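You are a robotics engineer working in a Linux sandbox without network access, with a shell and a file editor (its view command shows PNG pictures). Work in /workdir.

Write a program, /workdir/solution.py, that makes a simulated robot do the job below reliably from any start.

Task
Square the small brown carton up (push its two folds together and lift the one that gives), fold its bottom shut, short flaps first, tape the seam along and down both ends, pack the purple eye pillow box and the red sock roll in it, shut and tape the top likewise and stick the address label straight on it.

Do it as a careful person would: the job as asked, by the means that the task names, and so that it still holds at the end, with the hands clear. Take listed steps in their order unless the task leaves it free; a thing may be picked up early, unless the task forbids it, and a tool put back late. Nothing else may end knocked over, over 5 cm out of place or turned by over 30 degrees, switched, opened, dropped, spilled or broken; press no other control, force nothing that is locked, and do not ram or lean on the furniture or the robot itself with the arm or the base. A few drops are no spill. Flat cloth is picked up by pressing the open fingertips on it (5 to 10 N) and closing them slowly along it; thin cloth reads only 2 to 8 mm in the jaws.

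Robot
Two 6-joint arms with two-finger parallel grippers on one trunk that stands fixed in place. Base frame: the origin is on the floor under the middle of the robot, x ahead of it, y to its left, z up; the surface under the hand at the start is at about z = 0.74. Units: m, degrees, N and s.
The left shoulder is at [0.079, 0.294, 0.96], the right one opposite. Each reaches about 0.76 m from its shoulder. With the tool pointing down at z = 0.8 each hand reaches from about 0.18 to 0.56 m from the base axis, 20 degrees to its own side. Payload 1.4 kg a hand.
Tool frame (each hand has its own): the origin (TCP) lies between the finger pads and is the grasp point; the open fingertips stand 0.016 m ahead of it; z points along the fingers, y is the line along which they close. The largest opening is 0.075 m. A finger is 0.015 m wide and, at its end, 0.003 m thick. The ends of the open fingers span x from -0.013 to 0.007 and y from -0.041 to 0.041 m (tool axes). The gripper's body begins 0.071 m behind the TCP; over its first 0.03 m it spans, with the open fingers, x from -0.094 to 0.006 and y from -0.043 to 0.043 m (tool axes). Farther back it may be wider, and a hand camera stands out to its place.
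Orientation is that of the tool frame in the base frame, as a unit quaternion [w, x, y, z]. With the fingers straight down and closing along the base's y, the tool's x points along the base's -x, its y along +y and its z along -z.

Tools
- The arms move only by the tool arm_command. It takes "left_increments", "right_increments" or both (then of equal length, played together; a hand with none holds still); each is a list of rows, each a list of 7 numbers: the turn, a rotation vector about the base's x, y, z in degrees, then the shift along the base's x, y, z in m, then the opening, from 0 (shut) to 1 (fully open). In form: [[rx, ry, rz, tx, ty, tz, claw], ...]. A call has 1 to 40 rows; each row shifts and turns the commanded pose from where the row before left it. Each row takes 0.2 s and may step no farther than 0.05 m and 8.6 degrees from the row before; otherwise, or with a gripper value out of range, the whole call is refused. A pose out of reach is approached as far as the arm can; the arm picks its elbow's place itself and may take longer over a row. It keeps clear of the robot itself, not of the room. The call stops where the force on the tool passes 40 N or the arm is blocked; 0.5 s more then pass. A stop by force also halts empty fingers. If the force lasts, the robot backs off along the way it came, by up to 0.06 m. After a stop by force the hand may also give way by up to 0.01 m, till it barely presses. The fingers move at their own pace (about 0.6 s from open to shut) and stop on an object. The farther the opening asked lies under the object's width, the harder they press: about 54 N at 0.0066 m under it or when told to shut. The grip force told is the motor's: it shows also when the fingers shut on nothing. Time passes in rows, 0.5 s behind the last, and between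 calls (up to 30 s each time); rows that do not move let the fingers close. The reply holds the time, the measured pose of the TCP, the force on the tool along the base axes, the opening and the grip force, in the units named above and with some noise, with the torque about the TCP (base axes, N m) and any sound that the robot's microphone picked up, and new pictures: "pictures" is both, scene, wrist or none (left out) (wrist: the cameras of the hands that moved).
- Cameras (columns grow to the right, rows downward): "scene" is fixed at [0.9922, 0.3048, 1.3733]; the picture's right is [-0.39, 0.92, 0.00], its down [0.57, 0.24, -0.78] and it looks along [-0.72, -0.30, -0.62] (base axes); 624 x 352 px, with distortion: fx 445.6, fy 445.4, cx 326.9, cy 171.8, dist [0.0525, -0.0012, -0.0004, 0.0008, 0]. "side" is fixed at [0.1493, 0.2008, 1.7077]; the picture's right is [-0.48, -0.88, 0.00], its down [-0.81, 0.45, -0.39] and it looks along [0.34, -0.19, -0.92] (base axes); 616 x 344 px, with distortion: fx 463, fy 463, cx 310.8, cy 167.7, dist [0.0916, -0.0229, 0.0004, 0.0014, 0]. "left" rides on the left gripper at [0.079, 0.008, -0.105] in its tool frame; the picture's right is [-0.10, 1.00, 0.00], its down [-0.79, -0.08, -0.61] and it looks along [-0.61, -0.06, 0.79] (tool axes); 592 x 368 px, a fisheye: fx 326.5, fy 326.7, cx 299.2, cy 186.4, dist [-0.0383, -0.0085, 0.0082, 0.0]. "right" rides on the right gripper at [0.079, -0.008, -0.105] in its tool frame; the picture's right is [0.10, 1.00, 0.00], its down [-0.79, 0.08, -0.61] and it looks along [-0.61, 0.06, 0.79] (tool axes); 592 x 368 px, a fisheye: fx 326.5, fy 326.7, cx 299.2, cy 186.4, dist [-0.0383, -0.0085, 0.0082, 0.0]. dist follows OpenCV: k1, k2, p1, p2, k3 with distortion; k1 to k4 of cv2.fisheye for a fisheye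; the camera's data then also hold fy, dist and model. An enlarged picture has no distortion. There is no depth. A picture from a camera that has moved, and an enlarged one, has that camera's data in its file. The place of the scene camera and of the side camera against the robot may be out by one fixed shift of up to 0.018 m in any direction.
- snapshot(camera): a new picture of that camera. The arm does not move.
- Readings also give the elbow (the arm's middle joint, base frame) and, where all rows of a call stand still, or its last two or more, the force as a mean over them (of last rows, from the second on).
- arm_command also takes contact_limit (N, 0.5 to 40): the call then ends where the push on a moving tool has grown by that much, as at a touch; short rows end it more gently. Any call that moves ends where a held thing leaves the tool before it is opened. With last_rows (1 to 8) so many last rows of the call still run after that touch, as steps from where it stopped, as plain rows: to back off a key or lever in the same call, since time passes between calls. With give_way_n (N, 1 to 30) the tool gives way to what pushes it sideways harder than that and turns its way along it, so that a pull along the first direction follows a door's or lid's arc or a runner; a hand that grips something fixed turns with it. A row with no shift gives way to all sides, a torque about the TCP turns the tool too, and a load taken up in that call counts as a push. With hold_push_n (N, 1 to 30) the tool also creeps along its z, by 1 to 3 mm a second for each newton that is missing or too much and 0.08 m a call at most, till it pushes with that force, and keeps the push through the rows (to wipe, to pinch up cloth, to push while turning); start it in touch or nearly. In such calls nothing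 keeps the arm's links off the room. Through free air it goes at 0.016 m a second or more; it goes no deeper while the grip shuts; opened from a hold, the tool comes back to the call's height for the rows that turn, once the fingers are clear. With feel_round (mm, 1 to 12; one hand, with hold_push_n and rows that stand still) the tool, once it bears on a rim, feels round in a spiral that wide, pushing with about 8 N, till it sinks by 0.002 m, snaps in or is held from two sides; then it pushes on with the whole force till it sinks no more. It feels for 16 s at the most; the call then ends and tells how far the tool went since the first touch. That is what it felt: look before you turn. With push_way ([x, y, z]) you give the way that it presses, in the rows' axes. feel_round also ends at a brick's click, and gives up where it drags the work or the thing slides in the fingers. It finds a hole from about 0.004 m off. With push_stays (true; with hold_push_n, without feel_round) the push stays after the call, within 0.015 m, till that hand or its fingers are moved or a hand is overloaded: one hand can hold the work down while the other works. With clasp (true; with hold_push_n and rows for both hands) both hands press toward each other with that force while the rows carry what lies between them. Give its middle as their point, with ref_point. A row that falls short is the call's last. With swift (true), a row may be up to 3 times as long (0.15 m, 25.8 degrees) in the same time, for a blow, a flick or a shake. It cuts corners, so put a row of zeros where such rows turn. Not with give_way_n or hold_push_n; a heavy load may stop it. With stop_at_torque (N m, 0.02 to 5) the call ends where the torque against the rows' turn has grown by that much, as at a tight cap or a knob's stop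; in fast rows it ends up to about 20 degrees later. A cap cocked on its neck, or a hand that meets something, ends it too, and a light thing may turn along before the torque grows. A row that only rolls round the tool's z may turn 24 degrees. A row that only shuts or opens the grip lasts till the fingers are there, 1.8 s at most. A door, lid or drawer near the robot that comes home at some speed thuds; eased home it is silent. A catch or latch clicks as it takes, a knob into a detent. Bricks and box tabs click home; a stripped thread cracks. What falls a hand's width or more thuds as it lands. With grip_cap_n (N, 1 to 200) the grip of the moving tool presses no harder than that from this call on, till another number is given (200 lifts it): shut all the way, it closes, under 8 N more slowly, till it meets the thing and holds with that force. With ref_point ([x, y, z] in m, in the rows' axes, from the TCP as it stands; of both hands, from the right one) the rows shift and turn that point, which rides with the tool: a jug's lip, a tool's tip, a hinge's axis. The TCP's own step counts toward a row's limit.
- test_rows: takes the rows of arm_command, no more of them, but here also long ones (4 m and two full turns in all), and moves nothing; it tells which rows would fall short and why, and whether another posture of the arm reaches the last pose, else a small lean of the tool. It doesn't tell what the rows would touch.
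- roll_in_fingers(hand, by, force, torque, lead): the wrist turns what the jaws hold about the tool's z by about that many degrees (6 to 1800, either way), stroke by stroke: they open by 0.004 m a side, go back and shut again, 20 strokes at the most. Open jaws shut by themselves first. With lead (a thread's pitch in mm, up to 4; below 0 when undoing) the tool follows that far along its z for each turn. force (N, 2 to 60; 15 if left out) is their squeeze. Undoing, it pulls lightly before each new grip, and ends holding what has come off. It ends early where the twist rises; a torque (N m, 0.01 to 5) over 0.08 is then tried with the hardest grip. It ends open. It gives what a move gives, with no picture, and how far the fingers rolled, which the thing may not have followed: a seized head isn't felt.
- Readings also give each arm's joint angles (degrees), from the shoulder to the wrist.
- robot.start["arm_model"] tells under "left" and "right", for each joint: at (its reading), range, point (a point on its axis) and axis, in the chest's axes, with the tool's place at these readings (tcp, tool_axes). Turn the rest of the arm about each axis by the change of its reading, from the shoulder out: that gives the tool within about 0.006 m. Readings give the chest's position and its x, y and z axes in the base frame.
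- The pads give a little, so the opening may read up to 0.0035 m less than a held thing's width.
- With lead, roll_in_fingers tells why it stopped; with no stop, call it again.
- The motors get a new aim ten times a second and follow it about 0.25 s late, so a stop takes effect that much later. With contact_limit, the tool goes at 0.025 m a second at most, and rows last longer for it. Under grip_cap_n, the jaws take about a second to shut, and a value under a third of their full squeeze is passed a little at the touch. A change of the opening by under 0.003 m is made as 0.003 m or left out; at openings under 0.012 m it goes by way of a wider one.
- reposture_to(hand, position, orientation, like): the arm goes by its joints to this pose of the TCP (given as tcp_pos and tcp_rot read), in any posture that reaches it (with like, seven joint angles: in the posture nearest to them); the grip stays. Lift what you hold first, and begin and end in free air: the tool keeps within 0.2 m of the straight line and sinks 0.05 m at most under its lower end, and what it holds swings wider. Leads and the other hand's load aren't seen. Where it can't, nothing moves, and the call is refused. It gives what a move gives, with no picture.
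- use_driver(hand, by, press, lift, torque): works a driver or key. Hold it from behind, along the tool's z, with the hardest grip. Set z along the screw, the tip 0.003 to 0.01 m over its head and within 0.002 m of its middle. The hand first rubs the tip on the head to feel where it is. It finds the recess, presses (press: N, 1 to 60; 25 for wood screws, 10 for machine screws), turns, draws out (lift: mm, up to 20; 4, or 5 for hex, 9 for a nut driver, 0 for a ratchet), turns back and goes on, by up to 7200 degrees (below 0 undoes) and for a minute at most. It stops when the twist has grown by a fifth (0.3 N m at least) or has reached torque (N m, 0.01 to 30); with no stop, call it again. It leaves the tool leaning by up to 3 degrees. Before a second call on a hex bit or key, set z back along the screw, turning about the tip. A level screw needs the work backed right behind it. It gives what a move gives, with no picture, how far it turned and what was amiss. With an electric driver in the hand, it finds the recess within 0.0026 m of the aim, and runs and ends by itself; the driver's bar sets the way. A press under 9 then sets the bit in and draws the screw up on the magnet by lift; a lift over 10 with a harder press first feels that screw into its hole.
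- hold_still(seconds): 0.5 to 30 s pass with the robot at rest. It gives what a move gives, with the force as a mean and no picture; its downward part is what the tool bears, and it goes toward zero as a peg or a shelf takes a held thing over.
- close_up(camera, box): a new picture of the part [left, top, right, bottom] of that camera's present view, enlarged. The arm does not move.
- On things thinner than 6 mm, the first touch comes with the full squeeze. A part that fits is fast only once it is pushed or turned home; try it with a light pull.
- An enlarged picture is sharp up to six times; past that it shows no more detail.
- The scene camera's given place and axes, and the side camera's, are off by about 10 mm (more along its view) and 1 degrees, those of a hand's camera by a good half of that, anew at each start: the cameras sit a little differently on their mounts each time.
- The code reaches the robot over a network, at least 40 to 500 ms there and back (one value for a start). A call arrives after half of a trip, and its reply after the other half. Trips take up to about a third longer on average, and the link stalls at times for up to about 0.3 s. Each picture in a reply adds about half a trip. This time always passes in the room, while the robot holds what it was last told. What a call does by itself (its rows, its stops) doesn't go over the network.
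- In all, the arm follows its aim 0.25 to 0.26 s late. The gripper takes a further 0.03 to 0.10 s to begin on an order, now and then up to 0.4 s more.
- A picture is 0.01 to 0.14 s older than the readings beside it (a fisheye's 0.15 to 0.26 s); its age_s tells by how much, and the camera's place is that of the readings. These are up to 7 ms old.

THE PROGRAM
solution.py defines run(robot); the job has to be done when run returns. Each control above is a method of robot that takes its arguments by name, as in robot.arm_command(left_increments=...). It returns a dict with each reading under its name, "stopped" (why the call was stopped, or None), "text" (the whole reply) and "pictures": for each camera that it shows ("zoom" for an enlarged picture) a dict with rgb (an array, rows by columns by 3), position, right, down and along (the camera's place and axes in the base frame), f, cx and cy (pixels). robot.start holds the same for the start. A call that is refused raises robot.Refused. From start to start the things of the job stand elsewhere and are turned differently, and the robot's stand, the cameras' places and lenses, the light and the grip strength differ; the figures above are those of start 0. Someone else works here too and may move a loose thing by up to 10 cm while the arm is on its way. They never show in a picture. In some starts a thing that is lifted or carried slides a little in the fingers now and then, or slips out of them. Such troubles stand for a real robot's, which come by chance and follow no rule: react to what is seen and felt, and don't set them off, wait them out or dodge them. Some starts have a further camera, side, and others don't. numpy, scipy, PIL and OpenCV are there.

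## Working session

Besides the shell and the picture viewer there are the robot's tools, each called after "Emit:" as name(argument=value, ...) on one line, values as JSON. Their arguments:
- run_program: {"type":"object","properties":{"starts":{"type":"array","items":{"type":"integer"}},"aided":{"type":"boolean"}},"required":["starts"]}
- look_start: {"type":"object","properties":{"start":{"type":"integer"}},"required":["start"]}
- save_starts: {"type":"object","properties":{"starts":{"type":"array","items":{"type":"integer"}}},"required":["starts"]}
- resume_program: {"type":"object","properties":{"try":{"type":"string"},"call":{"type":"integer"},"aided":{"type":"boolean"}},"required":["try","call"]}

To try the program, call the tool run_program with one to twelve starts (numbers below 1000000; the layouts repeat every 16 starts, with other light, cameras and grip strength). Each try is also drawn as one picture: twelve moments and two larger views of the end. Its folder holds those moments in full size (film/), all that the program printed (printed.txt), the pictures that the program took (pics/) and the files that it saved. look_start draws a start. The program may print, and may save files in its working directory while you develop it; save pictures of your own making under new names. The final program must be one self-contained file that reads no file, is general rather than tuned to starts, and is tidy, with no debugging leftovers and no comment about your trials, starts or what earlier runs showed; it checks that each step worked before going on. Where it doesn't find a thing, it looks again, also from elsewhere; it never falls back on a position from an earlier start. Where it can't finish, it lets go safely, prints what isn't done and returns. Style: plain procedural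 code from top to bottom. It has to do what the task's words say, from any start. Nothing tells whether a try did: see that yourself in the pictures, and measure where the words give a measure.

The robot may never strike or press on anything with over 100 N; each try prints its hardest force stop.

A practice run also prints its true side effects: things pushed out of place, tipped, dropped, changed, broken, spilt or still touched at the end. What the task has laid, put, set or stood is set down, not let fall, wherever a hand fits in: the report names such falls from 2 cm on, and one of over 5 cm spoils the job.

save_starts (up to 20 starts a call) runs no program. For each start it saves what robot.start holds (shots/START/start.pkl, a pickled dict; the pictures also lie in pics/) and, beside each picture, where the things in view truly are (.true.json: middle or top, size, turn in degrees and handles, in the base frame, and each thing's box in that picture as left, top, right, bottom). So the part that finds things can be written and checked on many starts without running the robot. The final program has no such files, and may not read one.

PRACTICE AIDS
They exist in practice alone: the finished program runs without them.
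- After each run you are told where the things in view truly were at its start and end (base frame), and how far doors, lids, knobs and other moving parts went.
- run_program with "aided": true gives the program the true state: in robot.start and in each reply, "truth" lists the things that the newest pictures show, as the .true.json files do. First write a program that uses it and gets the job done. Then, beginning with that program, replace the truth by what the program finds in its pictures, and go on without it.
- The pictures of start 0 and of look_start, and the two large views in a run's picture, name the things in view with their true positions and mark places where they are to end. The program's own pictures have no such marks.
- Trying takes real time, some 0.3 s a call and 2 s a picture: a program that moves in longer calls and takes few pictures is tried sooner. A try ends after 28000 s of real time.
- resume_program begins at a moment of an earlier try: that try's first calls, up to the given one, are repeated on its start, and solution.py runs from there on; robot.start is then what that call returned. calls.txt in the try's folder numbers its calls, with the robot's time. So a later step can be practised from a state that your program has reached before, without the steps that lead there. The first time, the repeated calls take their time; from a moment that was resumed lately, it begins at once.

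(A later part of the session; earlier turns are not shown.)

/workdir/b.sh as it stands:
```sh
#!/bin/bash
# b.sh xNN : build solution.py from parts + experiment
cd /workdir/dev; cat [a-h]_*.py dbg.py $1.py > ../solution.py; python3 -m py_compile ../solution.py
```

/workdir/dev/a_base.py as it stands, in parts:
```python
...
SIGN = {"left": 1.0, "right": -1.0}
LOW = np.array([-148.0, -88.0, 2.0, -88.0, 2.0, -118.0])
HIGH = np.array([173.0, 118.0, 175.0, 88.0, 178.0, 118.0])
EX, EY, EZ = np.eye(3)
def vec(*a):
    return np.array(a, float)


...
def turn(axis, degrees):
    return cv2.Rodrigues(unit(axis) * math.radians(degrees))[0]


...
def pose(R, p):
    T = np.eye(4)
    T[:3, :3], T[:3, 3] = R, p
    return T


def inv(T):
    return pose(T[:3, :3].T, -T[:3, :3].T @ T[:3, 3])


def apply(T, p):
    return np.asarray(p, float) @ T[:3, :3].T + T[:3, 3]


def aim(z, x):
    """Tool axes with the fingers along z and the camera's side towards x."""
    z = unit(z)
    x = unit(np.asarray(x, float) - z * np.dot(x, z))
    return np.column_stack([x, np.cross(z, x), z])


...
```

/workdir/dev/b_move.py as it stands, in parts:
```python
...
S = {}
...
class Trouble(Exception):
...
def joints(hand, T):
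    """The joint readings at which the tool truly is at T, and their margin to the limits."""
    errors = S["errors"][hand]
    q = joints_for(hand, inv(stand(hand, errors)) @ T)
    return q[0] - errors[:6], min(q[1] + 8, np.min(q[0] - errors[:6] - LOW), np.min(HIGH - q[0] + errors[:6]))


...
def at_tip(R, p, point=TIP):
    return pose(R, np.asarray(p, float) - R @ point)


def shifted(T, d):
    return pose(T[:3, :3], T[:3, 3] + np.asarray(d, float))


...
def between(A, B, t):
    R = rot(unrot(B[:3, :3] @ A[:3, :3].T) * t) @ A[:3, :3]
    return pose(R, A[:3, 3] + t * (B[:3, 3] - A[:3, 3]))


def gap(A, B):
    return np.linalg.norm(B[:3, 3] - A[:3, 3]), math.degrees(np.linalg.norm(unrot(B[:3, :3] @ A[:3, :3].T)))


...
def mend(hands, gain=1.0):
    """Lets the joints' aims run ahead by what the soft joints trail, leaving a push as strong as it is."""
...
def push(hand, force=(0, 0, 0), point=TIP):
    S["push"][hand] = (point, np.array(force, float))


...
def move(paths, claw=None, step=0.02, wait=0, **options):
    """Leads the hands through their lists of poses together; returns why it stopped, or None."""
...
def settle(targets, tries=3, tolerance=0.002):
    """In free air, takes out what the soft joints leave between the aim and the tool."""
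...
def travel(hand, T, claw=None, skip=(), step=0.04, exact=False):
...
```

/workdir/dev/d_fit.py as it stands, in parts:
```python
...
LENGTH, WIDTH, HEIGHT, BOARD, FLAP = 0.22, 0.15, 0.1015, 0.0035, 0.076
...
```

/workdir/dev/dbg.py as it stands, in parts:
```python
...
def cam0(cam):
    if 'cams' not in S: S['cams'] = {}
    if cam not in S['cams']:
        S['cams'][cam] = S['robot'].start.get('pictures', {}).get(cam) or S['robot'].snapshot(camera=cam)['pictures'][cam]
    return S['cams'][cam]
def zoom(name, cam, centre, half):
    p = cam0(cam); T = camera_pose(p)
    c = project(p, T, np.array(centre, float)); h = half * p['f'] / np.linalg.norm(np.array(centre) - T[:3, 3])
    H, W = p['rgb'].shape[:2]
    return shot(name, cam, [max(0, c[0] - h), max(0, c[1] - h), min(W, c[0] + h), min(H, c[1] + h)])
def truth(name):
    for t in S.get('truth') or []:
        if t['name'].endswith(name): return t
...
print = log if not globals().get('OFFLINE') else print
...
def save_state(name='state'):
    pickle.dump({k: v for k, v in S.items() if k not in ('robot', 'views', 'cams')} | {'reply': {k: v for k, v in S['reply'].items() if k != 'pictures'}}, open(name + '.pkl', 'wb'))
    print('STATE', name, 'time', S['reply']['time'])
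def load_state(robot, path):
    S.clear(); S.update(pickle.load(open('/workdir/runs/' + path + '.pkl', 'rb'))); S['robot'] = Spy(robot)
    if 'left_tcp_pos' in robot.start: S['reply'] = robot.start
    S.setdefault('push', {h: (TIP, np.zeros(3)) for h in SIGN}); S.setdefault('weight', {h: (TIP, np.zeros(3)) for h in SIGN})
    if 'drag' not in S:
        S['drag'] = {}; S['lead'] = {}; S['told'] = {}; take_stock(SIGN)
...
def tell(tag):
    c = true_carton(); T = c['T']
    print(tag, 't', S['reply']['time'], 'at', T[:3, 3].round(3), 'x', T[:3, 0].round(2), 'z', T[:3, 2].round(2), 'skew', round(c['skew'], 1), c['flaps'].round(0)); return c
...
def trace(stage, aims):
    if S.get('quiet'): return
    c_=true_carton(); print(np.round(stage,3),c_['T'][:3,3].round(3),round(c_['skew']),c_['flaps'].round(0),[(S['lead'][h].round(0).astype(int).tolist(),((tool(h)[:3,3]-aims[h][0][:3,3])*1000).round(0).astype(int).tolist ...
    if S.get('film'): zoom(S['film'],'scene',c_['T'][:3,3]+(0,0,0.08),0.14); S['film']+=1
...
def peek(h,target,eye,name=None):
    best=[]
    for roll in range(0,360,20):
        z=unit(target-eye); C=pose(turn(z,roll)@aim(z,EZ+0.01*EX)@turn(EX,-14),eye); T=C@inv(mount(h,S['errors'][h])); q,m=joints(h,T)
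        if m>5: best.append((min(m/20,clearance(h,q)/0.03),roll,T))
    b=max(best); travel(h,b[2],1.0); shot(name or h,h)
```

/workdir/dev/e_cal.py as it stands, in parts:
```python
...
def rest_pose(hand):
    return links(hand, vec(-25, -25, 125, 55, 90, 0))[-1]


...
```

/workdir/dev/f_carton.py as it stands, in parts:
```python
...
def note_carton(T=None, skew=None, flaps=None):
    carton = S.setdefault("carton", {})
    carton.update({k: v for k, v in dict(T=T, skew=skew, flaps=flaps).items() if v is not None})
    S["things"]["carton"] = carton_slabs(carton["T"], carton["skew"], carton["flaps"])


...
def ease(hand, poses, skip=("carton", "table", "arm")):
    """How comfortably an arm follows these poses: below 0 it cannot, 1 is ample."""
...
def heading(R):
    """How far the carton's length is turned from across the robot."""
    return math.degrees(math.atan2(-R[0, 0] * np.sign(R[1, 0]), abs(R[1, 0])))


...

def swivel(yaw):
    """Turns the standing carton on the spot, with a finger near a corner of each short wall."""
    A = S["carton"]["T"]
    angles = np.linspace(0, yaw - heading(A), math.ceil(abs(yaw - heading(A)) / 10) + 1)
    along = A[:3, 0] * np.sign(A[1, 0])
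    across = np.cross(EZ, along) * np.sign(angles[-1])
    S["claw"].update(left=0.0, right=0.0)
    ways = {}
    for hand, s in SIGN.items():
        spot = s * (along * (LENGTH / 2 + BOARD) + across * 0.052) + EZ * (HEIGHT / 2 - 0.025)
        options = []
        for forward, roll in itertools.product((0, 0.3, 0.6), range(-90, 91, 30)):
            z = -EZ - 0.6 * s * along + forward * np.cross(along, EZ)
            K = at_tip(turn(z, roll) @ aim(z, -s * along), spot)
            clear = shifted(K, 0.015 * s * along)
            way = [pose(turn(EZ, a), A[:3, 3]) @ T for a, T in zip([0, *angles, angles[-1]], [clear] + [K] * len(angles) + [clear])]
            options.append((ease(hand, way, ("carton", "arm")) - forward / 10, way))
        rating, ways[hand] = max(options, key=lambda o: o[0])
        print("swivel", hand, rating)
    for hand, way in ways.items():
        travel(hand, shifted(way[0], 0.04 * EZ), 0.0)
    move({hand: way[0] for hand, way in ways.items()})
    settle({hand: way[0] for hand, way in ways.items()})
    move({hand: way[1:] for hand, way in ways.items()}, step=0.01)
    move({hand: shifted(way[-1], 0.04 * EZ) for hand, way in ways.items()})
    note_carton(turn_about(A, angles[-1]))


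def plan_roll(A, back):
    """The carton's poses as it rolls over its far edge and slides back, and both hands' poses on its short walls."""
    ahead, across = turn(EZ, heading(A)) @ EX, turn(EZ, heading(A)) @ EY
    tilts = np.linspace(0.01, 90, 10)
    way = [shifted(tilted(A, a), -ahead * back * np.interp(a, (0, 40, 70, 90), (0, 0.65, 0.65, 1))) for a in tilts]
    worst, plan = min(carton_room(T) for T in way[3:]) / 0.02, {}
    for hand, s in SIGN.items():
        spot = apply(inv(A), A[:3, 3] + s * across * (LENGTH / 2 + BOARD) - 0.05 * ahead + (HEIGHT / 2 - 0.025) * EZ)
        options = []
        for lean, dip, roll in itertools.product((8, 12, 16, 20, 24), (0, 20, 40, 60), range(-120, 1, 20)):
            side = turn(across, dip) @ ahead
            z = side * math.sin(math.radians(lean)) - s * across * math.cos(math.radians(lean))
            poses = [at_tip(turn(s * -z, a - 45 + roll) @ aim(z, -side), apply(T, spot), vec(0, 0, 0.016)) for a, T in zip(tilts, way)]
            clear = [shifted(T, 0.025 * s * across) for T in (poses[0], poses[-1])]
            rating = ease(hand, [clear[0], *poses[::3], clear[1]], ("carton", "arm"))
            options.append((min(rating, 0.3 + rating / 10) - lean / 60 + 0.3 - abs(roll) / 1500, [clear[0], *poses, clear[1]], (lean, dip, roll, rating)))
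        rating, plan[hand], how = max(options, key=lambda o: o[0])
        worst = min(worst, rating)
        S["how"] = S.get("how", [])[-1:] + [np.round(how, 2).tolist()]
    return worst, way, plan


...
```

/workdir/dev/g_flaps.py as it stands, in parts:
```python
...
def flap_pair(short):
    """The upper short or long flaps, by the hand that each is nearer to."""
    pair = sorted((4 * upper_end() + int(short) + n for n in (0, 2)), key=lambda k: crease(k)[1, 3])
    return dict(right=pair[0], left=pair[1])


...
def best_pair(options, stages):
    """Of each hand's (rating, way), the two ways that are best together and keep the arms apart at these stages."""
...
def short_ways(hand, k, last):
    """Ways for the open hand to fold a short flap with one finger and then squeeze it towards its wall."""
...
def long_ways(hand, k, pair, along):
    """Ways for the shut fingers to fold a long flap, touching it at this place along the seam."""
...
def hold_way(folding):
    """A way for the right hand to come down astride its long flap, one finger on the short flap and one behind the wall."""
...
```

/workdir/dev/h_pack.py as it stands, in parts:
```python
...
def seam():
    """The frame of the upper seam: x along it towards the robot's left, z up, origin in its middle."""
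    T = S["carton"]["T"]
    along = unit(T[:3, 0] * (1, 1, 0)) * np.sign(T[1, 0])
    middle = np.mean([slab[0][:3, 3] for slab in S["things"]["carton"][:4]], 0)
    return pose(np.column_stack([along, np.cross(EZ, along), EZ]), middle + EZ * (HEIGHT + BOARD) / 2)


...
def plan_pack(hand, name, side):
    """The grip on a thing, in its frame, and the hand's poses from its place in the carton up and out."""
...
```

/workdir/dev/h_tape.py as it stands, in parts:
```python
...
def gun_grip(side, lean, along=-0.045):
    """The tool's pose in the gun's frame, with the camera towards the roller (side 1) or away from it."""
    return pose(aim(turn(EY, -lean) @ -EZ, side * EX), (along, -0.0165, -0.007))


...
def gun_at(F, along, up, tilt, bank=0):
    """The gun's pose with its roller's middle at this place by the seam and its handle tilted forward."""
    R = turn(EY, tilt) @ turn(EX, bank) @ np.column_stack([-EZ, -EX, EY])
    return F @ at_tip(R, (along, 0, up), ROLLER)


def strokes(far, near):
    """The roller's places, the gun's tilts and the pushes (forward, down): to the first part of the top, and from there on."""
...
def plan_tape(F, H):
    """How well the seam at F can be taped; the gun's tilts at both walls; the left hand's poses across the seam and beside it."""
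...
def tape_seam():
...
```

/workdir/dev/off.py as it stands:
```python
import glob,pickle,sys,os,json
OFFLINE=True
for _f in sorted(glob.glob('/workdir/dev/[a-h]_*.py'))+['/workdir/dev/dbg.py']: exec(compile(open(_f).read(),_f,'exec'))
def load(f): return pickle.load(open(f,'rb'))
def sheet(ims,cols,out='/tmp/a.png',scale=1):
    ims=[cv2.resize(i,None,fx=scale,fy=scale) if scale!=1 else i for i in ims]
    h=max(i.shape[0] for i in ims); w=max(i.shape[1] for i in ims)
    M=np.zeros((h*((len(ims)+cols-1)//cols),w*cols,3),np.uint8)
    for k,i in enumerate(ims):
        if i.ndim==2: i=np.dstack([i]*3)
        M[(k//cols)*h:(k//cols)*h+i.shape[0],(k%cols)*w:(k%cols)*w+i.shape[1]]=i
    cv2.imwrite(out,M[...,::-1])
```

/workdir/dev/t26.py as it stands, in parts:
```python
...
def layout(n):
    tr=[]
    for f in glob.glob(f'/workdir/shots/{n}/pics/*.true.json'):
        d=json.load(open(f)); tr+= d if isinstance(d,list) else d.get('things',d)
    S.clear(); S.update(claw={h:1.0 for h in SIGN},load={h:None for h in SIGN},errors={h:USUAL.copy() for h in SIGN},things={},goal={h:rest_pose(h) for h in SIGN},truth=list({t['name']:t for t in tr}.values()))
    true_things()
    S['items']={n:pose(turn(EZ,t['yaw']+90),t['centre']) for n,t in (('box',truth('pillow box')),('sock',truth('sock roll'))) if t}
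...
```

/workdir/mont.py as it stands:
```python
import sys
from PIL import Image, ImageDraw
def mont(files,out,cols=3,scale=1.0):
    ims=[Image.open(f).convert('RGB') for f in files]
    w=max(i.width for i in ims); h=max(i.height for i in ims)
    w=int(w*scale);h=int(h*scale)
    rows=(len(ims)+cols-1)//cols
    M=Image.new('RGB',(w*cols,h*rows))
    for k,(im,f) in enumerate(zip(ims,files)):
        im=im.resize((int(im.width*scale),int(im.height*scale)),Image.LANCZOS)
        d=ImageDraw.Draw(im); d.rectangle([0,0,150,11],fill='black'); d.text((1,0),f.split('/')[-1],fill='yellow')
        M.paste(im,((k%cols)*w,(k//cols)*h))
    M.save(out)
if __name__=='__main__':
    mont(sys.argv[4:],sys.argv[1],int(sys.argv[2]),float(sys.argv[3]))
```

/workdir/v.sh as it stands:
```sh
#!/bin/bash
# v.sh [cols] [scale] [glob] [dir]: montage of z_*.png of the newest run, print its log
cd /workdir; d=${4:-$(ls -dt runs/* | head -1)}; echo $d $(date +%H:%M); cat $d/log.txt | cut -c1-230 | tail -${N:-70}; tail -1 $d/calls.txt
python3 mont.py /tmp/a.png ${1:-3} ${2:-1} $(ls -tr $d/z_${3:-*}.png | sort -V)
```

```bash
cd /workdir/dev && cat > t33.py <<'E'
from t26 import *
layout(0); S['things']={}
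def worst(F,H,stages):
    best=(99,)
    for st in stages:
        T=gun_at(F,*st[:3])@H; q,m=joints('right',T)
        lim=np.minimum(q-LOW,HIGH-q); k=lim.argmin()
        best=min(best,(round(m),'J%d'%(k+1) if lim[k]<m+0.5 else 'rch'))
    return best
for lean in (5,15,25,35):
  H=gun_grip(1,lean); print('lean',lean)
  for x,y in ((0.43,-0.05),(0.45,-0.045),(0.45,-0.01),(0.48,0)):
    out=[]
    for yaw in (36,42,48,54,60):
        note_carton(pose(turn(EZ,90+yaw),(x,y,0.792)),90,[90.]*8); F=seam()
        out.append('%s/%s/%s'%tuple('%3d%s'%worst(F,H,s) for s in (strokes(-50,0)[0],strokes(-26,0)[0],strokes(0,58)[1])))
    print(x,y,' | '.join(out))
E
python3 t33.py
```

```text
lean 5
0.43 -0.05  30J4/ 36J4/ 23J4 |  29J5/ 36J5/ 17J4 |  25J5/ 32J5/ 11J4 |  22J5/ 28J5/  5J4 |  12rch/ 24J5/ -2J4
0.45 -0.045  33J4/ 39J4/ 24J4 |  30J5/ 37J5/ 18J4 |  26J5/ 32J5/ 12J4 |  23J5/ 28J5/  6J4 | -19rch/ 24J5/ -1J4
0.45 -0.01  31J4/ 37J4/ 30J4 |  34J5/ 41J5/ 24J4 |  30J5/ 36J5/ 17J4 |  26J5/ 32J5/ 11J4 | -17rch/ 28J5/  5J4
0.48 0  36J4/ 41J4/ 33J4 |  35J5/ 42J5/ 26J4 |  31J5/ 38J5/ 19J4 | -13rch/ 33J5/ 13J4 | -46rch/ 24rch/  7J4
lean 15
0.43 -0.05  26J5/ 38J5/ 29J5 |  23J5/ 34J5/ 33J5 |  20J5/ 30J5/ 30J4 |   6rch/ 26J5/ 23J4 | -39rch/ 23J5/ 16J4
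0.45 -0.045  27J5/ 39J5/ 32J5 |  24J5/ 35J5/ 36J5 |  21J5/ 31J5/ 29J4 | -22rch/ 27J5/ 23J4 | -57rch/ 19rch/ 16J4
0.45 -0.01  31J5/ 43J5/ 31J5 |  27J5/ 38J5/ 35J5 |  24J5/ 34J5/ 35J4 | -16rch/ 30J5/ 28J4 | -51rch/ 22rch/ 21J4
0.48 0  32J5/ 44J5/ 34J5 |  28J5/ 40J5/ 38J5 |  -8rch/ 35J5/ 36J4 | -44rch/ 24rch/ 29J4 | -80rch/-20rch/ 22J4
lean 25
0.43 -0.05  22J5/ 38J5/ 23J5 |  20J5/ 34J5/ 26J5 | -19rch/ 31J5/ 30J5 | -60rch/ 25rch/ 33J5 | -102rch/-20rch/ 35J3
0.45 -0.045  23J5/ 38J5/ 25J5 |  17rch/ 35J5/ 28J5 | -36rch/ 32J5/ 32J5 | -77rch/  2rch/ 36J5 | -119rch/-39rch/ 36J3
0.45 -0.01  26J5/ 42J5/ 25J5 |  23J5/ 38J5/ 28J5 | -24rch/ 35J5/ 32J5 | -65rch/ 11rch/ 36J5 | -107rch/-34rch/ 40J4
0.48 0  27J5/ 43J5/ 27J5 | -10rch/ 39J5/ 31J5 | -51rch/ 18rch/ 35J5 | -92rch/-28rch/ 40J5 | -134rch/-62rch/ 39J4
lean 35
0.43 -0.05  20rch/ 40J5/ 20J5 | -35rch/ 37J5/ 22J5 | -77rch/ 14rch/ 25J5 | -118rch/-31rch/ 28J5 | -158rch/-63rch/ 31J5
0.45 -0.045  -8rch/ 40J5/ 22J5 | -51rch/ 28rch/ 24J5 | -94rch/-16rch/ 27J5 | -135rch/-49rch/ 30J5 | -175rch/-81rch/ 33J5
0.45 -0.01  20rch/ 43J5/ 21J5 | -36rch/ 32rch/ 24J5 | -80rch/-10rch/ 26J5 | -123rch/-44rch/ 30J5 | -165rch/-77rch/ 33J5
0.48 0 -17rch/ 36rch/ 13rch | -61rch/  5rch/ 26J5 | -106rch/-38rch/ 29J5 | -149rch/-72rch/ 33J5 | -192rch/-105rch/ 23rch
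```

```bash
cd /workdir/dev && cat > t34.py <<'E'
from t26 import *
import sys
for n in range(16):
    layout(n); t=truth('leaflet'); c=truth('small brown carton')
    if sys.argv[1]=='a': print(n,t and (t['centre'],t['size'],t['yaw']),c and c['centre'])
layout(0); S['things']={}
H=gun_grip(1,15)
for foot in ([0.585] if sys.argv[1]=='a' else [0.63]):
  print('foot',foot)
  for x,y in ((0.425,-0.07),(0.425,-0.04),(0.445,-0.07),(0.445,-0.04),(0.445,-0.01),(0.465,-0.04),(0.465,-0.01)):
    out=[]
    for yaw in (34,39,44,49,54):
        S['things']['leaflet']=[(pose(turn(EY,20),(foot+0.012+0.048,0.0,0.873)),vec(0.012,0.21,0.145))]
        note_carton(pose(turn(EZ,90+yaw),(x,y,0.792)),90,[90.]*8); r=plan_tape(seam(),H)
        out.append('%5.2f(%d,%d)%s'%(r[0],r[1],r[2],'f' if abs(S['why'][0]-r[0])<0.011 else 'a' if abs(S['why'][1]-r[0])<0.011 else 'n'))
    print(x,'%5.2f'%y,' | '.join(out),flush=True)
E
(python3 t34.py a > /tmp/o1 &  python3 t34.py b > /tmp/o2; wait); cat /tmp/o1 /tmp/o2
```

```text
0 None [0.44, 0.015, 0.742]
1 None [0.478, -0.006, 0.742]
2 None [0.379, 0.129, 0.742]
3 None [0.428, 0.137, 0.742]
4 None [0.44, 0.015, 0.742]
5 None [0.486, 0.078, 0.742]
6 ([0.724, 0.07, 0.873], [0.42, 0.193, 0.265], -90.0) [0.44, 0.065, 0.742]
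7 None [0.549, 0.174, 0.742]
8 ([0.74, -0.007, 0.873], [0.42, 0.193, 0.265], -84.0) [0.418, 0.063, 0.742]
9 None [0.366, 0.178, 0.742]
10 None [0.404, 0.049, 0.742]
11 None None
12 None [0.474, 0.125, 0.742]
13 None [0.394, 0.036, 0.742]
14 None [0.402, 0.162, 0.742]
15 ([0.662, -0.049, 0.873], [0.42, 0.193, 0.265], -90.0) [0.319, 0.038, 0.742]
foot 0.585
0.425 -0.07  0.28(-50,58)n |  0.48(-50,52)n |  0.20(-26,52)n | -0.70(-26,52)f | -1.63(-26,52)f
0.425 -0.04 -0.08(-50,52)n |  0.33(-26,52)n | -0.73(-26,52)f | -1.66(-34,52)f | -2.39(-42,52)f
0.445 -0.07  0.20(-50,58)n |  0.57(-26,58)f | -0.38(-26,52)f | -1.30(-26,52)f | -1.16(-42,52)f
0.445 -0.04  0.02(-26,58)n | -0.35(-26,58)f | -1.26(-26,52)f | -2.00(-26,52)f | -2.00(-50,52)f
0.445 -0.01 -0.35(-26,52)n | -1.25(-26,52)f | -2.15(-42,52)f | -2.12(-26,52)f | -1.73(-50,52)f
0.465 -0.04 -0.21(-26,52)f | -1.19(-34,58)f | -1.89(-34,58)f | -1.20(-50,52)f | -2.11(-42,52)f
0.465 -0.01 -0.90(-26,52)f | -1.73(-26,58)f | -2.25(-26,58)f | -2.27(-50,52)f | -1.89(-42,52)f
foot 0.63
0.425 -0.07  0.28(-50,58)n |  0.48(-50,52)n |  0.20(-50,52)n | -0.00(-26,52)n | -0.29(-26,52)f
0.425 -0.04 -0.08(-50,52)n |  0.33(-50,52)n |  0.20(-34,52)n |  0.00(-26,52)n | -0.47(-26,52)f
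0.445 -0.07  0.20(-50,58)n |  0.68(-50,58)n |  0.61(-50,52)f |  0.07(-26,52)f | -1.07(-34,52)f
0.445 -0.04  0.02(-50,58)n |  0.29(-50,58)n |  0.23(-26,52)f | -0.70(-26,52)f | -1.41(-26,52)f
0.445 -0.01 -0.35(-50,52)n | -0.04(-26,52)n |  0.04(-26,52)f | -0.70(-26,52)f | -1.40(-26,52)f
0.465 -0.04 -0.06(-50,52)n |  0.32(-26,58)n | -0.56(-26,58)f | -1.20(-50,52)f | -2.11(-42,52)f
0.465 -0.01 -0.36(-34,52)n | -0.09(-26,58)f | -0.90(-26,58)f | -1.64(-26,52)f | -1.89(-42,52)f
```

```bash
cd /workdir/dev && cat > t35.py <<'E'
from t26 import *
import sys
layout(0); S['things']={}
H=gun_grip(1,15)
S['things']['leaflet']=[(pose(turn(EY,20),(0.567+0.012+0.048,-0.049,0.873)),vec(0.012,0.21,0.145))]
for y in map(float,sys.argv[1:]):
  for x in (0.39,0.41,0.43,0.45):
    out=[]
    for yaw in (20,26,32,38,44):
        note_carton(pose(turn(EZ,90+yaw),(x,y,0.792)),90,[90.]*8); r=plan_tape(seam(),H)
        out.append('%5.2f(%d,%d)%s'%(r[0],r[1],r[2],'f' if abs(S['why'][0]-r[0])<0.011 else 'a' if abs(S['why'][1]-r[0])<0.011 else 'n'))
    print(x,'%5.2f'%y,' | '.join(out),flush=True)
E
time (python3 t35.py -0.07 -0.10 > /tmp/o1 &  python3 t35.py -0.13 -0.16 > /tmp/o2; wait); cat /tmp/o1 /tmp/o2
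```

```text
0.39 -0.07 -1.12(-50,52)n | -0.24(-50,52)n | -0.58(-50,52)n | -0.74(-26,52)n | -0.74(-26,52)n
0.41 -0.07 -1.08(-50,52)n | -0.33(-50,52)n | -0.01(-50,52)n | -0.16(-26,52)n | -1.28(-26,52)f
0.43 -0.07 -1.14(-50,52)n | -0.36(-50,52)n |  0.08(-26,58)n | -0.84(-26,52)f | -1.91(-34,52)f
0.45 -0.07 -1.49(-50,58)n | -0.65(-26,52)n | -0.39(-26,52)f | -1.46(-26,58)f | -2.34(-42,52)f
0.39 -0.10 -0.63(-50,52)n | -0.07(-50,52)n | -0.58(-50,52)n | -0.74(-50,52)n | -0.74(-26,52)n
0.41 -0.10 -0.69(-50,52)n |  0.09(-50,52)n |  0.30(-50,52)n | -0.16(-26,52)n | -0.48(-26,52)n
0.43 -0.10 -1.04(-50,58)n | -0.05(-50,52)n |  0.35(-50,52)n | -0.03(-26,52)f | -1.23(-42,52)f
0.45 -0.10 -1.36(-50,52)n | -0.45(-50,58)n |  0.18(-26,52)n | -0.62(-26,58)f | -1.53(-26,52)f
0.39 -0.13 -0.15(-50,52)n | -0.07(-50,52)n | -0.58(-50,52)n | -0.74(-50,52)n | -0.75(-42,52)n
0.41 -0.13 -0.55(-50,58)n |  0.10(-50,64)n |  0.30(-50,52)n | -0.16(-50,52)n | -0.48(-26,52)n
0.43 -0.13 -0.82(-50,58)n |  0.03(-50,64)n |  0.59(-50,58)n |  0.65(-42,52)f | -0.04(-26,52)f
0.45 -0.13 -1.07(-50,64)n | -0.14(-50,58)n |  0.29(-50,58)n |  0.04(-26,58)f | -0.83(-26,52)f
0.39 -0.16 -0.07(-50,58)n | -0.07(-50,52)n | -0.58(-50,52)n | -0.75(-42,52)n | -0.75(-34,52)n
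0.41 -0.16 -0.37(-50,58)n |  0.17(-50,64)n |  0.30(-50,52)n | -0.17(-42,52)n | -0.49(-42,52)n
0.43 -0.16 -0.74(-50,64)n |  0.02(-50,64)n |  0.66(-50,58)n |  0.57(-50,52)f |  0.42(-42,52)n
0.45 -0.16 -1.01(-50,64)n | -0.13(-50,64)n |  0.28(-50,58)n |  0.61(-50,58)f |  0.18(-26,52)f
real	0m9.277s
user	0m15.591s
sys	0m0.764s
```

```bash
cd /workdir/dev && cat > t36.py <<'E'
from t26 import *
import sys
layout(0); S['things']={}
H=gun_grip(1,15)
S['things']['leaflet']=[(pose(turn(EY,20),(0.567+0.012+0.048,-0.049,0.873)),vec(0.012,0.21,0.145))]
def attempt(f):
    try: return f()
    except Trouble: S['rated']=-1
for y in map(float,sys.argv[1:]):
    for x in (0.40,0.435):
        out=[]
        for yaw in (24,33,42):
            t=time.time(); r=[]
            note_carton(pose(turn(EZ,90+yaw),(x,y,0.792)),90,[90.]*4+[0]*4); S['claw'].update(left=1.0,right=1.0)
            pair=flap_pair(True); attempt(lambda:best_pair({h: short_ways(h, k, 154) for h, k in pair.items()}, (45, 90, 120))); r.append(S['rated'])
            r+= [plan_pack('left','box',1)[0],plan_pack('right','sock',-1)[0]]
            note_carton(flaps=[90.]*4+[0,90,0,90]); S['claw'].update(left=0.0,right=0.0)
            pl=flap_pair(False); w=attempt(lambda:best_pair({h: long_ways(h, k, pl,-0.045) for h, k in pl.items()}, (45, 90))); r.append(S['rated'])
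            if w: attempt(lambda:hold_way(w['left'])); r.append(S['rated'])
            out.append('%-30s'%' '.join('%5.2f'%v for v in r))
        print(x,'%5.2f'%y,'|'.join(out),round(time.time()-t),flush=True)
E
time (python3 t36.py -0.04 -0.08 > /tmp/o1 &  python3 t36.py -0.12 0 > /tmp/o2; wait); echo short box sock long hold; cat /tmp/o1 /tmp/o2
```

```text
short box sock long hold
0.4 -0.04  0.98  0.25  0.25  0.73  0.96 | 0.98  0.25  0.25  1.01  0.95 | 0.97  0.25  0.25  1.08  0.93  3
0.435 -0.04  0.98  0.15  0.25  0.12  0.26 | 0.95  0.24  0.25  0.67  0.93 | 0.95  0.24  0.25  0.76  0.93  3
0.4 -0.08  1.12  0.15  0.25  0.72  0.97 | 1.15  0.24  0.25  0.99  0.97 | 1.17  0.24  0.25  1.07  0.96  3
0.435 -0.08  0.97  0.05  0.25  0.12  0.26 | 0.97  0.05  0.25  0.66  0.93 | 0.94  0.05  0.25  0.75  0.93  3
0.4 -0.12  1.16  0.01  0.00  0.50  0.97 | 1.16  0.05  0.00  0.98  0.97 | 1.16  0.05  0.00  1.07  0.97  3
0.435 -0.12  1.05  0.00  0.00  0.11  0.26 | 1.06  0.00  0.00  0.65  0.96 | 1.03  0.00  0.25  0.74  0.93  3
0.4  0.00  0.98  0.25  0.25  0.74  0.93 | 0.98  0.25  0.25  1.02  0.93 | 0.95  0.25  0.25  1.08  0.93  3
0.435  0.00  0.97  0.25  0.25  0.12  0.26 | 0.95  0.25  0.25  0.67  0.93 | 0.94  0.25  0.25  0.76  0.92  3
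real	0m34.864s
user	1m8.548s
sys	0m0.115s
```

```bash
cd /workdir && python3 - <<'E'
p='dev/f_carton.py'; s=open(p).read()
a=s.index('def swivel(yaw):'); b=s.index('def plan_roll(')
s=s[:a]+'''def middle():
    return np.mean([slab[0][:3, 3] for slab in S["things"]["carton"][:4]], 0)


def slide(x, y, yaw):
    """Clasps the standing carton lightly by its short walls and slides it to this place."""
    A = pose(turn(EZ, heading(S["carton"]["T"])), middle())
    B = pose(turn(EZ, yaw), (x, y, A[2, 3]))
    places = [between(A, B, t) for t in np.linspace(0, 1, math.ceil(max(gap(A, B)[0] / 0.025, gap(A, B)[1] / 8)) + 1)]
    S["claw"].update(left=0.0, right=0.0)
    ways = {}
    for hand, s in SIGN.items():
        options = []
        for lean, forward, roll in itertools.product((0.45, 0.7, 1.0), (0, 0.3, 0.6), range(-60, 61, 20)):
            z = vec(forward, -s * lean, -1)
            K = at_tip(turn(z, roll) @ aim(z, -s * EY), (0, s * (LENGTH / 2 + BOARD), HEIGHT / 2 - 0.03), vec(0.005, 0, 0.015))
            clear = shifted(K, 0.018 * s * EY)
            way = [A @ clear] + [T @ K for T in places] + [B @ clear]
            options.append((min(ease(hand, way[::2] + way[-1:], ("carton", "arm")), 0.7) + lean / 10 - forward / 10 - abs(roll) / 200, way, (lean, forward, roll)))
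        rating, ways[hand], how = max(options, key=lambda o: o[0])
        print("slide", hand, rating, how)
        if rating < -0.3:
            raise Trouble("the hands cannot slide the carton")
    for hand, way in ways.items():
        travel(hand, shifted(way[0], 0.04 * EZ), 0.0)
    move({hand: way[0] for hand, way in ways.items()})
    settle({hand: way[0] for hand, way in ways.items()})
    move({hand: way[1] for hand, way in ways.items()}, step=0.008)
    for k, T in enumerate(places + [B]):
        for hand, s in SIGN.items():
            push(hand, -4.5 * s * T[:3, 1])
        mend(SIGN, 0.7 * (k > 0))
        move({hand: way[min(k, len(places) - 1) + 1] for hand, way in ways.items()}, step=0.01)
        trace(k, {h: (S["goal"][h],) for h in SIGN})
    for hand in SIGN:
        push(hand)
    move({hand: way[-2:] for hand, way in ways.items()}, step=0.008)
    move({hand: shifted(way[-1], 0.04 * EZ) for hand, way in ways.items()})
    note_carton(B @ inv(A) @ S["carton"]["T"])


'''+s[b:]
open(p,'w').write(s)
p='dev/h_pack.py'; s=open(p).read()
s=s.replace('''    middle = np.mean([slab[0][:3, 3] for slab in S["things"]["carton"][:4]], 0)
''','').replace("middle + EZ * (HEIGHT","middle() + EZ * (HEIGHT")
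open(p,'w').write(s)
E
cat > dev/x38.py <<'E'
def run(robot):
    load_state(robot,'065_start0/half'); cam0('scene'); cam0('side')
    slide(0.44,-0.11,37); note_carton(**tell('slid')); print(heading(S['carton']['T']),middle()); save_state('slid'); c=seam()[:3,3]
    S['quiet']=0
    tape_seam(); tell('taped'); save_state()
    F=seam(); travel('right',rest_pose('right'))
    peek('left',apply(F,(0.113,0,-0.03)),apply(F,(0.26,-0.05,0.09)))
    travel('left',rest_pose('left')); zoom(2,'scene',c,0.16); zoom(3,'side',c,0.16)
E
./b.sh x38; grep -n " 775.0" runs/065_start0/calls.txt
```

```text
753:753 775.0 s arm_command
```

Emit:
resume_program(try="065_start0", call=758, aided=true)

```text
start 0: the program ran to its end; ended at 989 s after 222 calls; force stops 0; side effects: none; picture: runs/066_start0/film.png
truly, at the start (base frame, m): small brown carton middle [0.44, 0.015, 0.742], turned -90.0 degrees; purple eye pillow box middle [0.338, 0.28, 0.758], turned -84.0 degrees; small brown carton inside top [0.395, 0.015, 0.818], turned -90.0 degrees; red sock roll middle [0.37, -0.32, 0.76], turned -86.0 degrees; address label middle [0.52, 0.305, 0.815], turned -90.0 degrees; small brown carton back bottom flap middle [0.351, -0.135, 0.751], turned to 0.0 degrees (shut 90.0, open 0.0); small brown carton back wall middle [0.44, -0.135, 0.751], turned to 178.0 degrees (shut 90.0, open 0.0); small brown carton front bottom flap middle [0.351, 0.015, 0.742], turned to 0.0 degrees (shut 90.0, open 0.0); small brown carton left bottom flap middle [0.355, 0.05, 0.748], turned to 0.0 degrees (shut 90.0, open 0.0); small brown carton left wall middle [0.44, 0.05, 0.748], turned to 2.0 degrees (shut 90.0, open 0.0); label feeder middle [0.546, 0.305, 0.777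], turned -90.0 degrees; small brown carton back top flap middle [0.529, -0.135, 0.751], turned to 0.0 degrees (shut 90.0, open 0.0); small brown carton right top flap middle [0.525, -0.17, 0.744], turned to -0.0 degrees (shut 90.0, open 0.0); small brown carton left top flap middle [0.525, 0.05, 0.748], turned to 0.0 degrees (shut 90.0, open 0.0); small brown carton front top flap middle [0.529, 0.015, 0.742], turned to 0.0 degrees (shut 90.0, open 0.0); red tape gun middle [0.459, -0.448, 0.769], turned 5.0 degrees
truly, at the end (base frame, m): small brown carton middle [0.502, -0.059, 0.792], turned -53.0 degrees; address label middle [0.52, 0.305, 0.815], turned -90.0 degrees; red tape gun middle [0.482, -0.467, 0.769], turned 60.0 degrees; small brown carton back wall middle [0.382, -0.155, 0.792], turned to 92.4 degrees (shut 90.0, open 0.0); small brown carton back top flap middle [0.412, -0.132, 0.843], turned to 90.2 degrees (shut 90.0, open 0.0); small brown carton right top flap middle [0.484, -0.167, 0.839], turned to 90.0 degrees (shut 90.0, open 0.0); small brown carton right wall middle [0.508, -0.197, 0.792], turned to 87.6 degrees (shut 90.0, open 0.0); label feeder middle [0.546, 0.305, 0.777], turned -90.0 degrees; small brown carton back bottom flap middle [0.412, -0.132, 0.742], turned to 90.0 degrees (shut 90.0, open 0.0); small brown carton left top flap middle [0.399, -0.047, 0.839], turned to 90.0 degrees (shut 90.0, open 0.0); small brown carton front top flap middle [0.471, -0.081, 0.843], turned to 90.3 degrees (shut 90.0, open 0.0); small brown carton left wall middle [0.375, -0.017, 0.792], turned to 87.6 degrees (shut 90.0, open 0.0); small brown carton front bottom flap middle [0.471, -0.081, 0.742], turned to 90.0 degrees (shut 90.0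, open 0.0)
truly, parts that move: small brown carton back bottom flap turns from 90 (shut) to 0 (open) degrees: 0 at the start, 0 to 90.1 on the way, 90 at the end; small brown carton back wall turns from 90 (shut) to 0 (open) degrees: 178 at the start, 92.3 to 178 on the way, 92.4 at the end; small brown carton front bottom flap turns from 90 (shut) to 0 (open) degrees: 0 at the start, 0 to 90.1 on the way, 90 at the end; small brown carton left bottom flap turns from 90 (shut) to 0 (open) degrees: 0 at the start, 0 to 0 on the way, 0 at the end; small brown carton left wall turns from 90 (shut) to 0 (open) degrees: 2 at the start, 2 to 87.7 on the way, 87.6 at the end; small brown carton back top flap turns from 90 (shut) to 0 (open) degrees: 0 at the start, -1 to 90.3 on the way, 90.2 at the end; small brown carton right top flap turns from 90 (shut) to 0 (open) degrees: -0 at the start, -0 to 90 on the way, 90 at the end; small brown carton left top flap turns from 90 (shut) to 0 (open) degrees: 0 at the start, 0 to 90.1 on the way, 90 at the end
```

```bash
cd /workdir && N=90 ./v.sh 3 0.8 | cut -c1-170
```

```text
runs/066_start0 01:58
slide left -0.21624577884556012 (1.0, 0.6, 60)
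slide right 0.48500000000000004 (0.45, 0.6, 40)
0 [ 0.452 -0.044  0.792] 88 [90. 90. 90. 90. 53. 89. 41. 88.] [([0, 3, 1, -5, -1, 0], [-1, 3, -2]), ([0, 2, 1, -3, -1, -2], [-3, -1, -9])]
1 [ 0.446 -0.064  0.792] 88 [90. 90. 90. 90. 53. 89. 41. 88.] [([0, 2, 1, -5, -1, 0], [-3, 4, -2]), ([1, 1, 1, -3, -1, -2], [-5, 0, -6])]
2 [ 0.44  -0.085  0.792] 88 [90. 90. 90. 90. 53. 89. 41. 88.] [([0, 2, 2, -5, -1, 0], [-5, 3, -2]), ([1, 1, 2, -3, -1, -2], [-5, 2, 0])]
3 [ 0.436 -0.103  0.792] 88 [90. 90. 90. 90. 53. 89. 41. 88.] [([0, 2, 2, -5, -1, 0], [-5, 5, -1]), ([1, 0, 2, -4, -2, -1], [-4, 4, 3])]
4 [ 0.436 -0.104  0.792] 88 [90. 90. 90. 90. 53. 89. 41. 88.] [([0, 2, 1, -5, -1, 0], [-4, 5, -1]), ([1, 1, 2, -5, -1, -1], [-4, 4, 2])]
slid t 804.9 at [ 0.436 -0.104  0.792] x [-0.61  0.79 -0.  ] z [-0.  0.  1.] skew 87.7 [90. 90. 90. 90. 53. 89. 41. 88.]
37.92946842745813 [ 0.4381 -0.1061  0.7923]
STATE slid time 804.9
tape 0.6832290523616076 -50 58 [0.78 1.02 0.82 0.71]
[0.04 1.  ] [ 0.439 -0.106  0.792] 88 [90. 90. 90. 90. 49. 89. 46. 88.] [([0, 2, -1, 0, -1, 0], [0, -4, 1])]
[0.03 0.9 ] [ 0.439 -0.105  0.792] 88 [90. 90. 90. 90. 53. 89. 50. 89.] [([0, 2, 0, 0, 0, 0], [1, -3, 6])]
[0.02 0.8 ] [ 0.44  -0.105  0.792] 88 [90. 90. 90. 90. 59. 89. 57. 89.] [([0, 2, 0, 1, 0, 0], [2, -3, 11])]
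[0.01 0.7 ] [ 0.44  -0.105  0.792] 88 [90. 90. 90. 90. 74. 89. 73. 89.] [([0, 3, 0, 0, 0, 0], [3, -2, 6])]
[0.005 0.65 ] [ 0.44  -0.105  0.792] 88 [90. 90. 90. 90. 77. 89. 77. 89.] [([0, 4, 0, 1, 0, 0], [3, -2, 7])]
[0.  0.6] [ 0.44  -0.105  0.792] 88 [90. 90. 90. 90. 85. 90. 85. 90.] [([0, 5, -1, 2, 0, 0], [2, -3, 5])]
[-0.003  0.6  ] [ 0.44  -0.105  0.792] 88 [90. 90. 90. 90. 90. 90. 90. 90.] [([0, 5, 0, 2, 0, 0], [3, -2, 3])]
[-0.003  0.6  ] [ 0.44  -0.105  0.792] 88 [90. 90. 90. 90. 90. 90. 90. 90.] [([0, 5, 0, 2, 0, 0], [2, -2, 3])]
gun r t 843.0 p [ 0.4706 -0.5101  0.7621] err [-0.1  0.1  0.1] 0.2 F [-2.3, 1.1, 0.3] w 0.0218 m 38 
[ -0.145  -0.045 -50.   ] roller [-141.    2.  -48.] g -51 F [-5. -3. -4.] C [-3. -2. -0.] [90. 90. 90. 90.] slip [-1.  1. -3.]
[ -0.128  -0.045 -50.   ] roller [-128.   -0.  -48.] g -50 F [-2. -1. -6.] C [-3. -2. -0.] [90. 90. 90. 90.] slip [-2.  1. -3.]
  ! 75 857.1 heard: rip
[ -0.128  -0.045 -50.   ] roller [-126.    0.  -44.] g -50 F [-11.  -4.  -6.] C [-3. -2. -0.] [90. 90. 90. 90.] slip [-4.  1. -3.]
[ -0.128  -0.045 -50.   ] roller [-124.    1.  -45.] g -50 F [-9. -2. -4.] C [-3. -2. -0.] [90. 90. 90. 90.] slip [-6.  1. -2.]
  ! 81 860.2 heard: rip
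[ -0.128  -0.033 -50.   ] roller [-124.    1.  -36.] g -50 F [-10.  -3.  -7.] C [-3. -2. -0.] [90. 90. 90. 90.] slip [-6.  2. -4.]
[ -0.128  -0.021 -50.   ] roller [-124.   -0.  -23.] g -50 F [-5.  2. -7.] C [-3. -2. -0.] [90. 90. 90. 90.] slip [-5.  1. -4.]
  ! 87 863.7 heard: rip
[ -0.128  -0.01  -50.   ] roller [-124.   -0.  -10.] g -50 F [-4. -1. -8.] C [-3. -2. -0.] [90. 90. 90. 90.] slip [-5.  1. -4.]
  ! 90 865.8 heard: rip
[ -0.128  -0.003 -45.   ] roller [-124.    2.    4.] g -46 F [-4. -2. -6.] C [-3. -2. -0.] [90. 90. 90. 90.] slip [-3.  1. -3.]
[ -0.122   0.014 -30.   ] roller [-125.    1.   11.] g -29 F [-4. -2. -6.] C [-3. -2. -0.] [90. 90. 90. 90.] slip [-2.  1. -3.]
[ -0.1     0.016 -10.   ] roller [-105.   -1.   19.] g -9 F [-5. -4. -3.] C [-3. -2. -0.] [90. 90. 90. 90.] slip [-3.  0. -2.]
[ -0.1     0.011 -10.   ] roller [-99.   2.  12.] g -10 F [-1. -0. -2.] C [-3. -2. -0.] [90. 90. 90. 90.] slip [-3.  0. -1.]
[ -0.1     0.011 -10.   ] roller [-99.   3.  10.] g -10 F [-4. -2.  2.] C [-3. -2. -0.] [90. 90. 90. 90.] slip [-3.  0.  1.]
[ -0.1     0.011 -10.   ] roller [-99.   3.   9.] g -10 F [-0.  0.  7.] C [-3. -2. -0.] [90. 90. 90. 90.] slip [-3. -0.  2.]
[ -0.088   0.01  -10.   ] roller [-94.  -0.  10.] g -9 F [-5. -1.  5.] C [-3. -2. -0.] [90. 90. 90. 90.] slip [-3.  0.  2.]
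  ! 111 881.6 heard: rip
[ -0.076   0.01  -10.   ] roller [-80.  -2.   9.] g -9 F [-4. -2.  6.] C [-3. -2. -0.] [90. 90. 90. 90.] slip [-3. -0.  2.]
  ! 114 883.2 heard: rip
[ -0.064   0.01  -10.   ] roller [-66.   0.   9.] g -10 F [-5. -4.  6.] C [-3. -2. -0.] [90. 90. 90. 90.] slip [-3.  0.  2.]
  ! 117 884.9 heard: rip
[ -0.052   0.01  -10.   ] roller [-52.   0.   9.] g -10 F [-4. -3.  4.] C [-3. -2. -0.] [90. 90. 90. 90.] slip [-3.  1.  2.]
[ -0.04    0.008 -10.   ] roller [-39.   0.   9.] g -10 F [-4. -2.  5.] C [-3. -3. -0.] [90. 90. 90. 90.] slip [-2.  0.  2.]
  ! 132 899.3 heard: rip
[ -0.022   0.008 -10.   ] roller [-20.   0.   9.] g -10 F [-5. -4.  5.] C [-3. -3. -0.] [90. 90. 90. 90.] slip [-2.  0.  3.]
  ! 135 901.8 heard: rip
[-0.004  0.008 -5.   ] roller [-8.  3.  9.] g -5 F [-1. -2.  3.] C [-3. -3. -0.] [90. 90. 90. 90.] slip [-2. -0.  3.]
  ! 138 904.3 heard: rip
[0.014 0.008 0.   ] roller [12.  2.  9.] g 0 F [-1. -0.  4.] C [-3. -3. -0.] [90. 90. 90. 90.] slip [-3.  0.  3.]
  ! 141 906.7 heard: rip
[0.032 0.008 5.   ] roller [31.  2.  8.] g 5 F [-2. -2.  6.] C [-3. -3. -0.] [90. 90. 90. 90.] slip [-3. -0.  4.]
  ! 144 909.2 heard: rip
[ 0.05   0.008 10.   ] roller [49.  2.  8.] g 10 F [-2. -3.  5.] C [-3. -3. -0.] [90. 90. 90. 90.] slip [-3. -0.  5.]
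  ! 147 912.0 heard: rip
[ 0.068  0.008 18.   ] roller [67.  2.  8.] g 18 F [-2.  1.  6.] C [-3. -3. -0.] [90. 90. 90. 90.] slip [-3. -0.  5.]
  ! 150 914.9 heard: rip
[ 0.086  0.008 26.   ] roller [84.  3.  8.] g 27 F [-4.  4.  2.] C [-3. -3. -0.] [90. 90. 90. 90.] slip [-4. -0.  4.]
  ! 153 917.8 heard: rip
[ 0.104  0.008 34.   ] roller [101.   3.   8.] g 34 F [-3.  3.  4.] C [-3. -3. -0.] [90. 90. 90. 90.] slip [-4. -0.  4.]
[ 0.1    0.008 45.   ] roller [105.   0.   9.] g 44 F [-0. -1.  1.] C [-3. -3. -0.] [90. 90. 90. 90.] slip [-1.  0.  3.]
[ 0.104  0.014 46.   ] roller [109.  -1.  10.] g 45 F [-4.  5. -6.] C [-3. -3. -0.] [90. 90. 90. 90.] slip [-0. -0.  3.]
[ 0.13   0.012 54.   ] roller [132.   3.   6.] g 54 F [-4.  2. -3.] C [-3. -3. -0.] [90. 90. 90. 90.] slip [-0. -1.  2.]
[ 0.132 -0.008 58.   ] roller [134.   1.  -7.] g 58 F [-4.  1. -5.] C [-3. -3. -0.] [90. 90. 90. 90.] slip [-1. -1.  2.]
[ 0.13  -0.022 58.   ] roller [129.   1. -21.] g 58 F [ 0. -0. -2.] C [-3. -3. -0.] [90. 90. 90. 90.] slip [2. 0. 2.]
[ 0.125 -0.022 58.   ] roller [123.   1. -25.] g 58 F [ 4. -2. -5.] C [-3. -3. -0.] [90. 90. 90. 90.] slip [ 2. -0.  2.]
  ! 175 933.8 heard: rip
[ 0.124 -0.022 58.   ] roller [120.   3. -25.] g 59 F [ 6. -1. -5.] C [-3. -3. -0.] [90. 90. 90. 90.] slip [ 3. -1.  3.]
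[ 0.124 -0.034 58.   ] roller [120.   0. -27.] g 58 F [ 4.  2. -0.] C [-3. -3. -0.] [90. 90. 90. 90.] slip [ 3. -1.  3.]
[ 0.124 -0.046 58.   ] roller [120.  -0. -41.] g 58 F [ 5.  2. -1.] C [-3. -3. -0.] [90. 90. 90. 90.] slip [ 3. -1.  3.]
  ! 184 939.1 heard: rip, snap, rip
[ 0.124 -0.058 58.   ] roller [120.  -1. -57.] g 58 F [ 5.  0. -4.] C [-3. -3. -0.] [90. 90. 90. 90.] slip [ 3. -1.  2.]
  ! 187 940.8 heard: rip
[ 0.124 -0.068 58.   ] roller [120.  -0. -67.] g 58 F [3. 2. 2.] C [-3. -3. -0.] [90. 90. 90. 90.] slip [ 4. -1.  3.]
[ 0.124 -0.068 52.   ] roller [120.  -1. -71.] g 52 F [ 7. -1. -6.] C [-3. -3. -0.] [90. 90. 90. 90.] slip [ 4. -1.  1.]
[ 0.124 -0.068 46.   ] roller [120.  -1. -70.] g 46 F [ 5. -3. -7.] C [-3. -3. -0.] [90. 90. 90. 90.] slip [ 3. -0.  2.]
  ! 196 946.9 heard: snap
[ 0.124 -0.068 40.   ] roller [120.  -0. -68.] g 40 F [ 5.  0. -4.] C [-3. -3. -0.] [90. 90. 90. 90.] slip [ 3. -1.  2.]
[ 0.142 -0.068 40.   ] roller [148.  -3. -71.] g 38 F [-4.  5. -2.] C [-3. -3. -0.] [90. 90. 90. 90.] slip [-0. -1.  1.]
  ! 202 951.3 right hand out of reach, approached as far as the arm can: row 6 (row 6: the arm would meet the other arm; short by 0.005 m and 0.0 degrees)
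taped t 972.8 at [ 0.44  -0.104  0.792] x [-0.59  0.81 -0.  ] z [-0. -0.  1.] skew 87.6 [90. 90. 90. 90. 90. 90. 90. 90.]
STATE state time 972.8
980 989.3 s close_up
```

View /tmp/a.png

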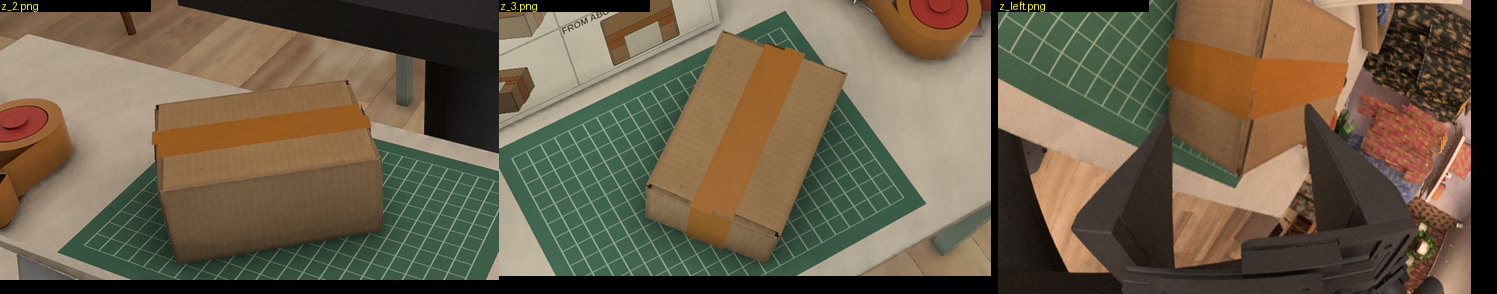

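```bash
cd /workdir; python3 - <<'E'
import cv2
a=cv2.imread('runs/066_start0/z_left.png')[20:220,190:470]; b=cv2.imread('runs/066_start0/z_3.png'); c=cv2.imread('runs/066_start0/z_2.png')
print(b.shape,c.shape)
b=b[230:330,190:330]; c=c[110:210,400:540]
import numpy as np
cv2.imwrite('/tmp/a.png',np.hstack([cv2.resize(x,(560,400),interpolation=cv2.INTER_CUBIC) for x in (a,b,c)]))
E
grep -n "804.9" runs/066_start0/calls.txt; grep -h -B3 -A14 "0.13   0.012" runs/056_start0/log.txt | cut -c1-150 | head -40
```

```text
(346, 616, 3) (350, 624, 3)
784:784 804.9 s arm_command
```

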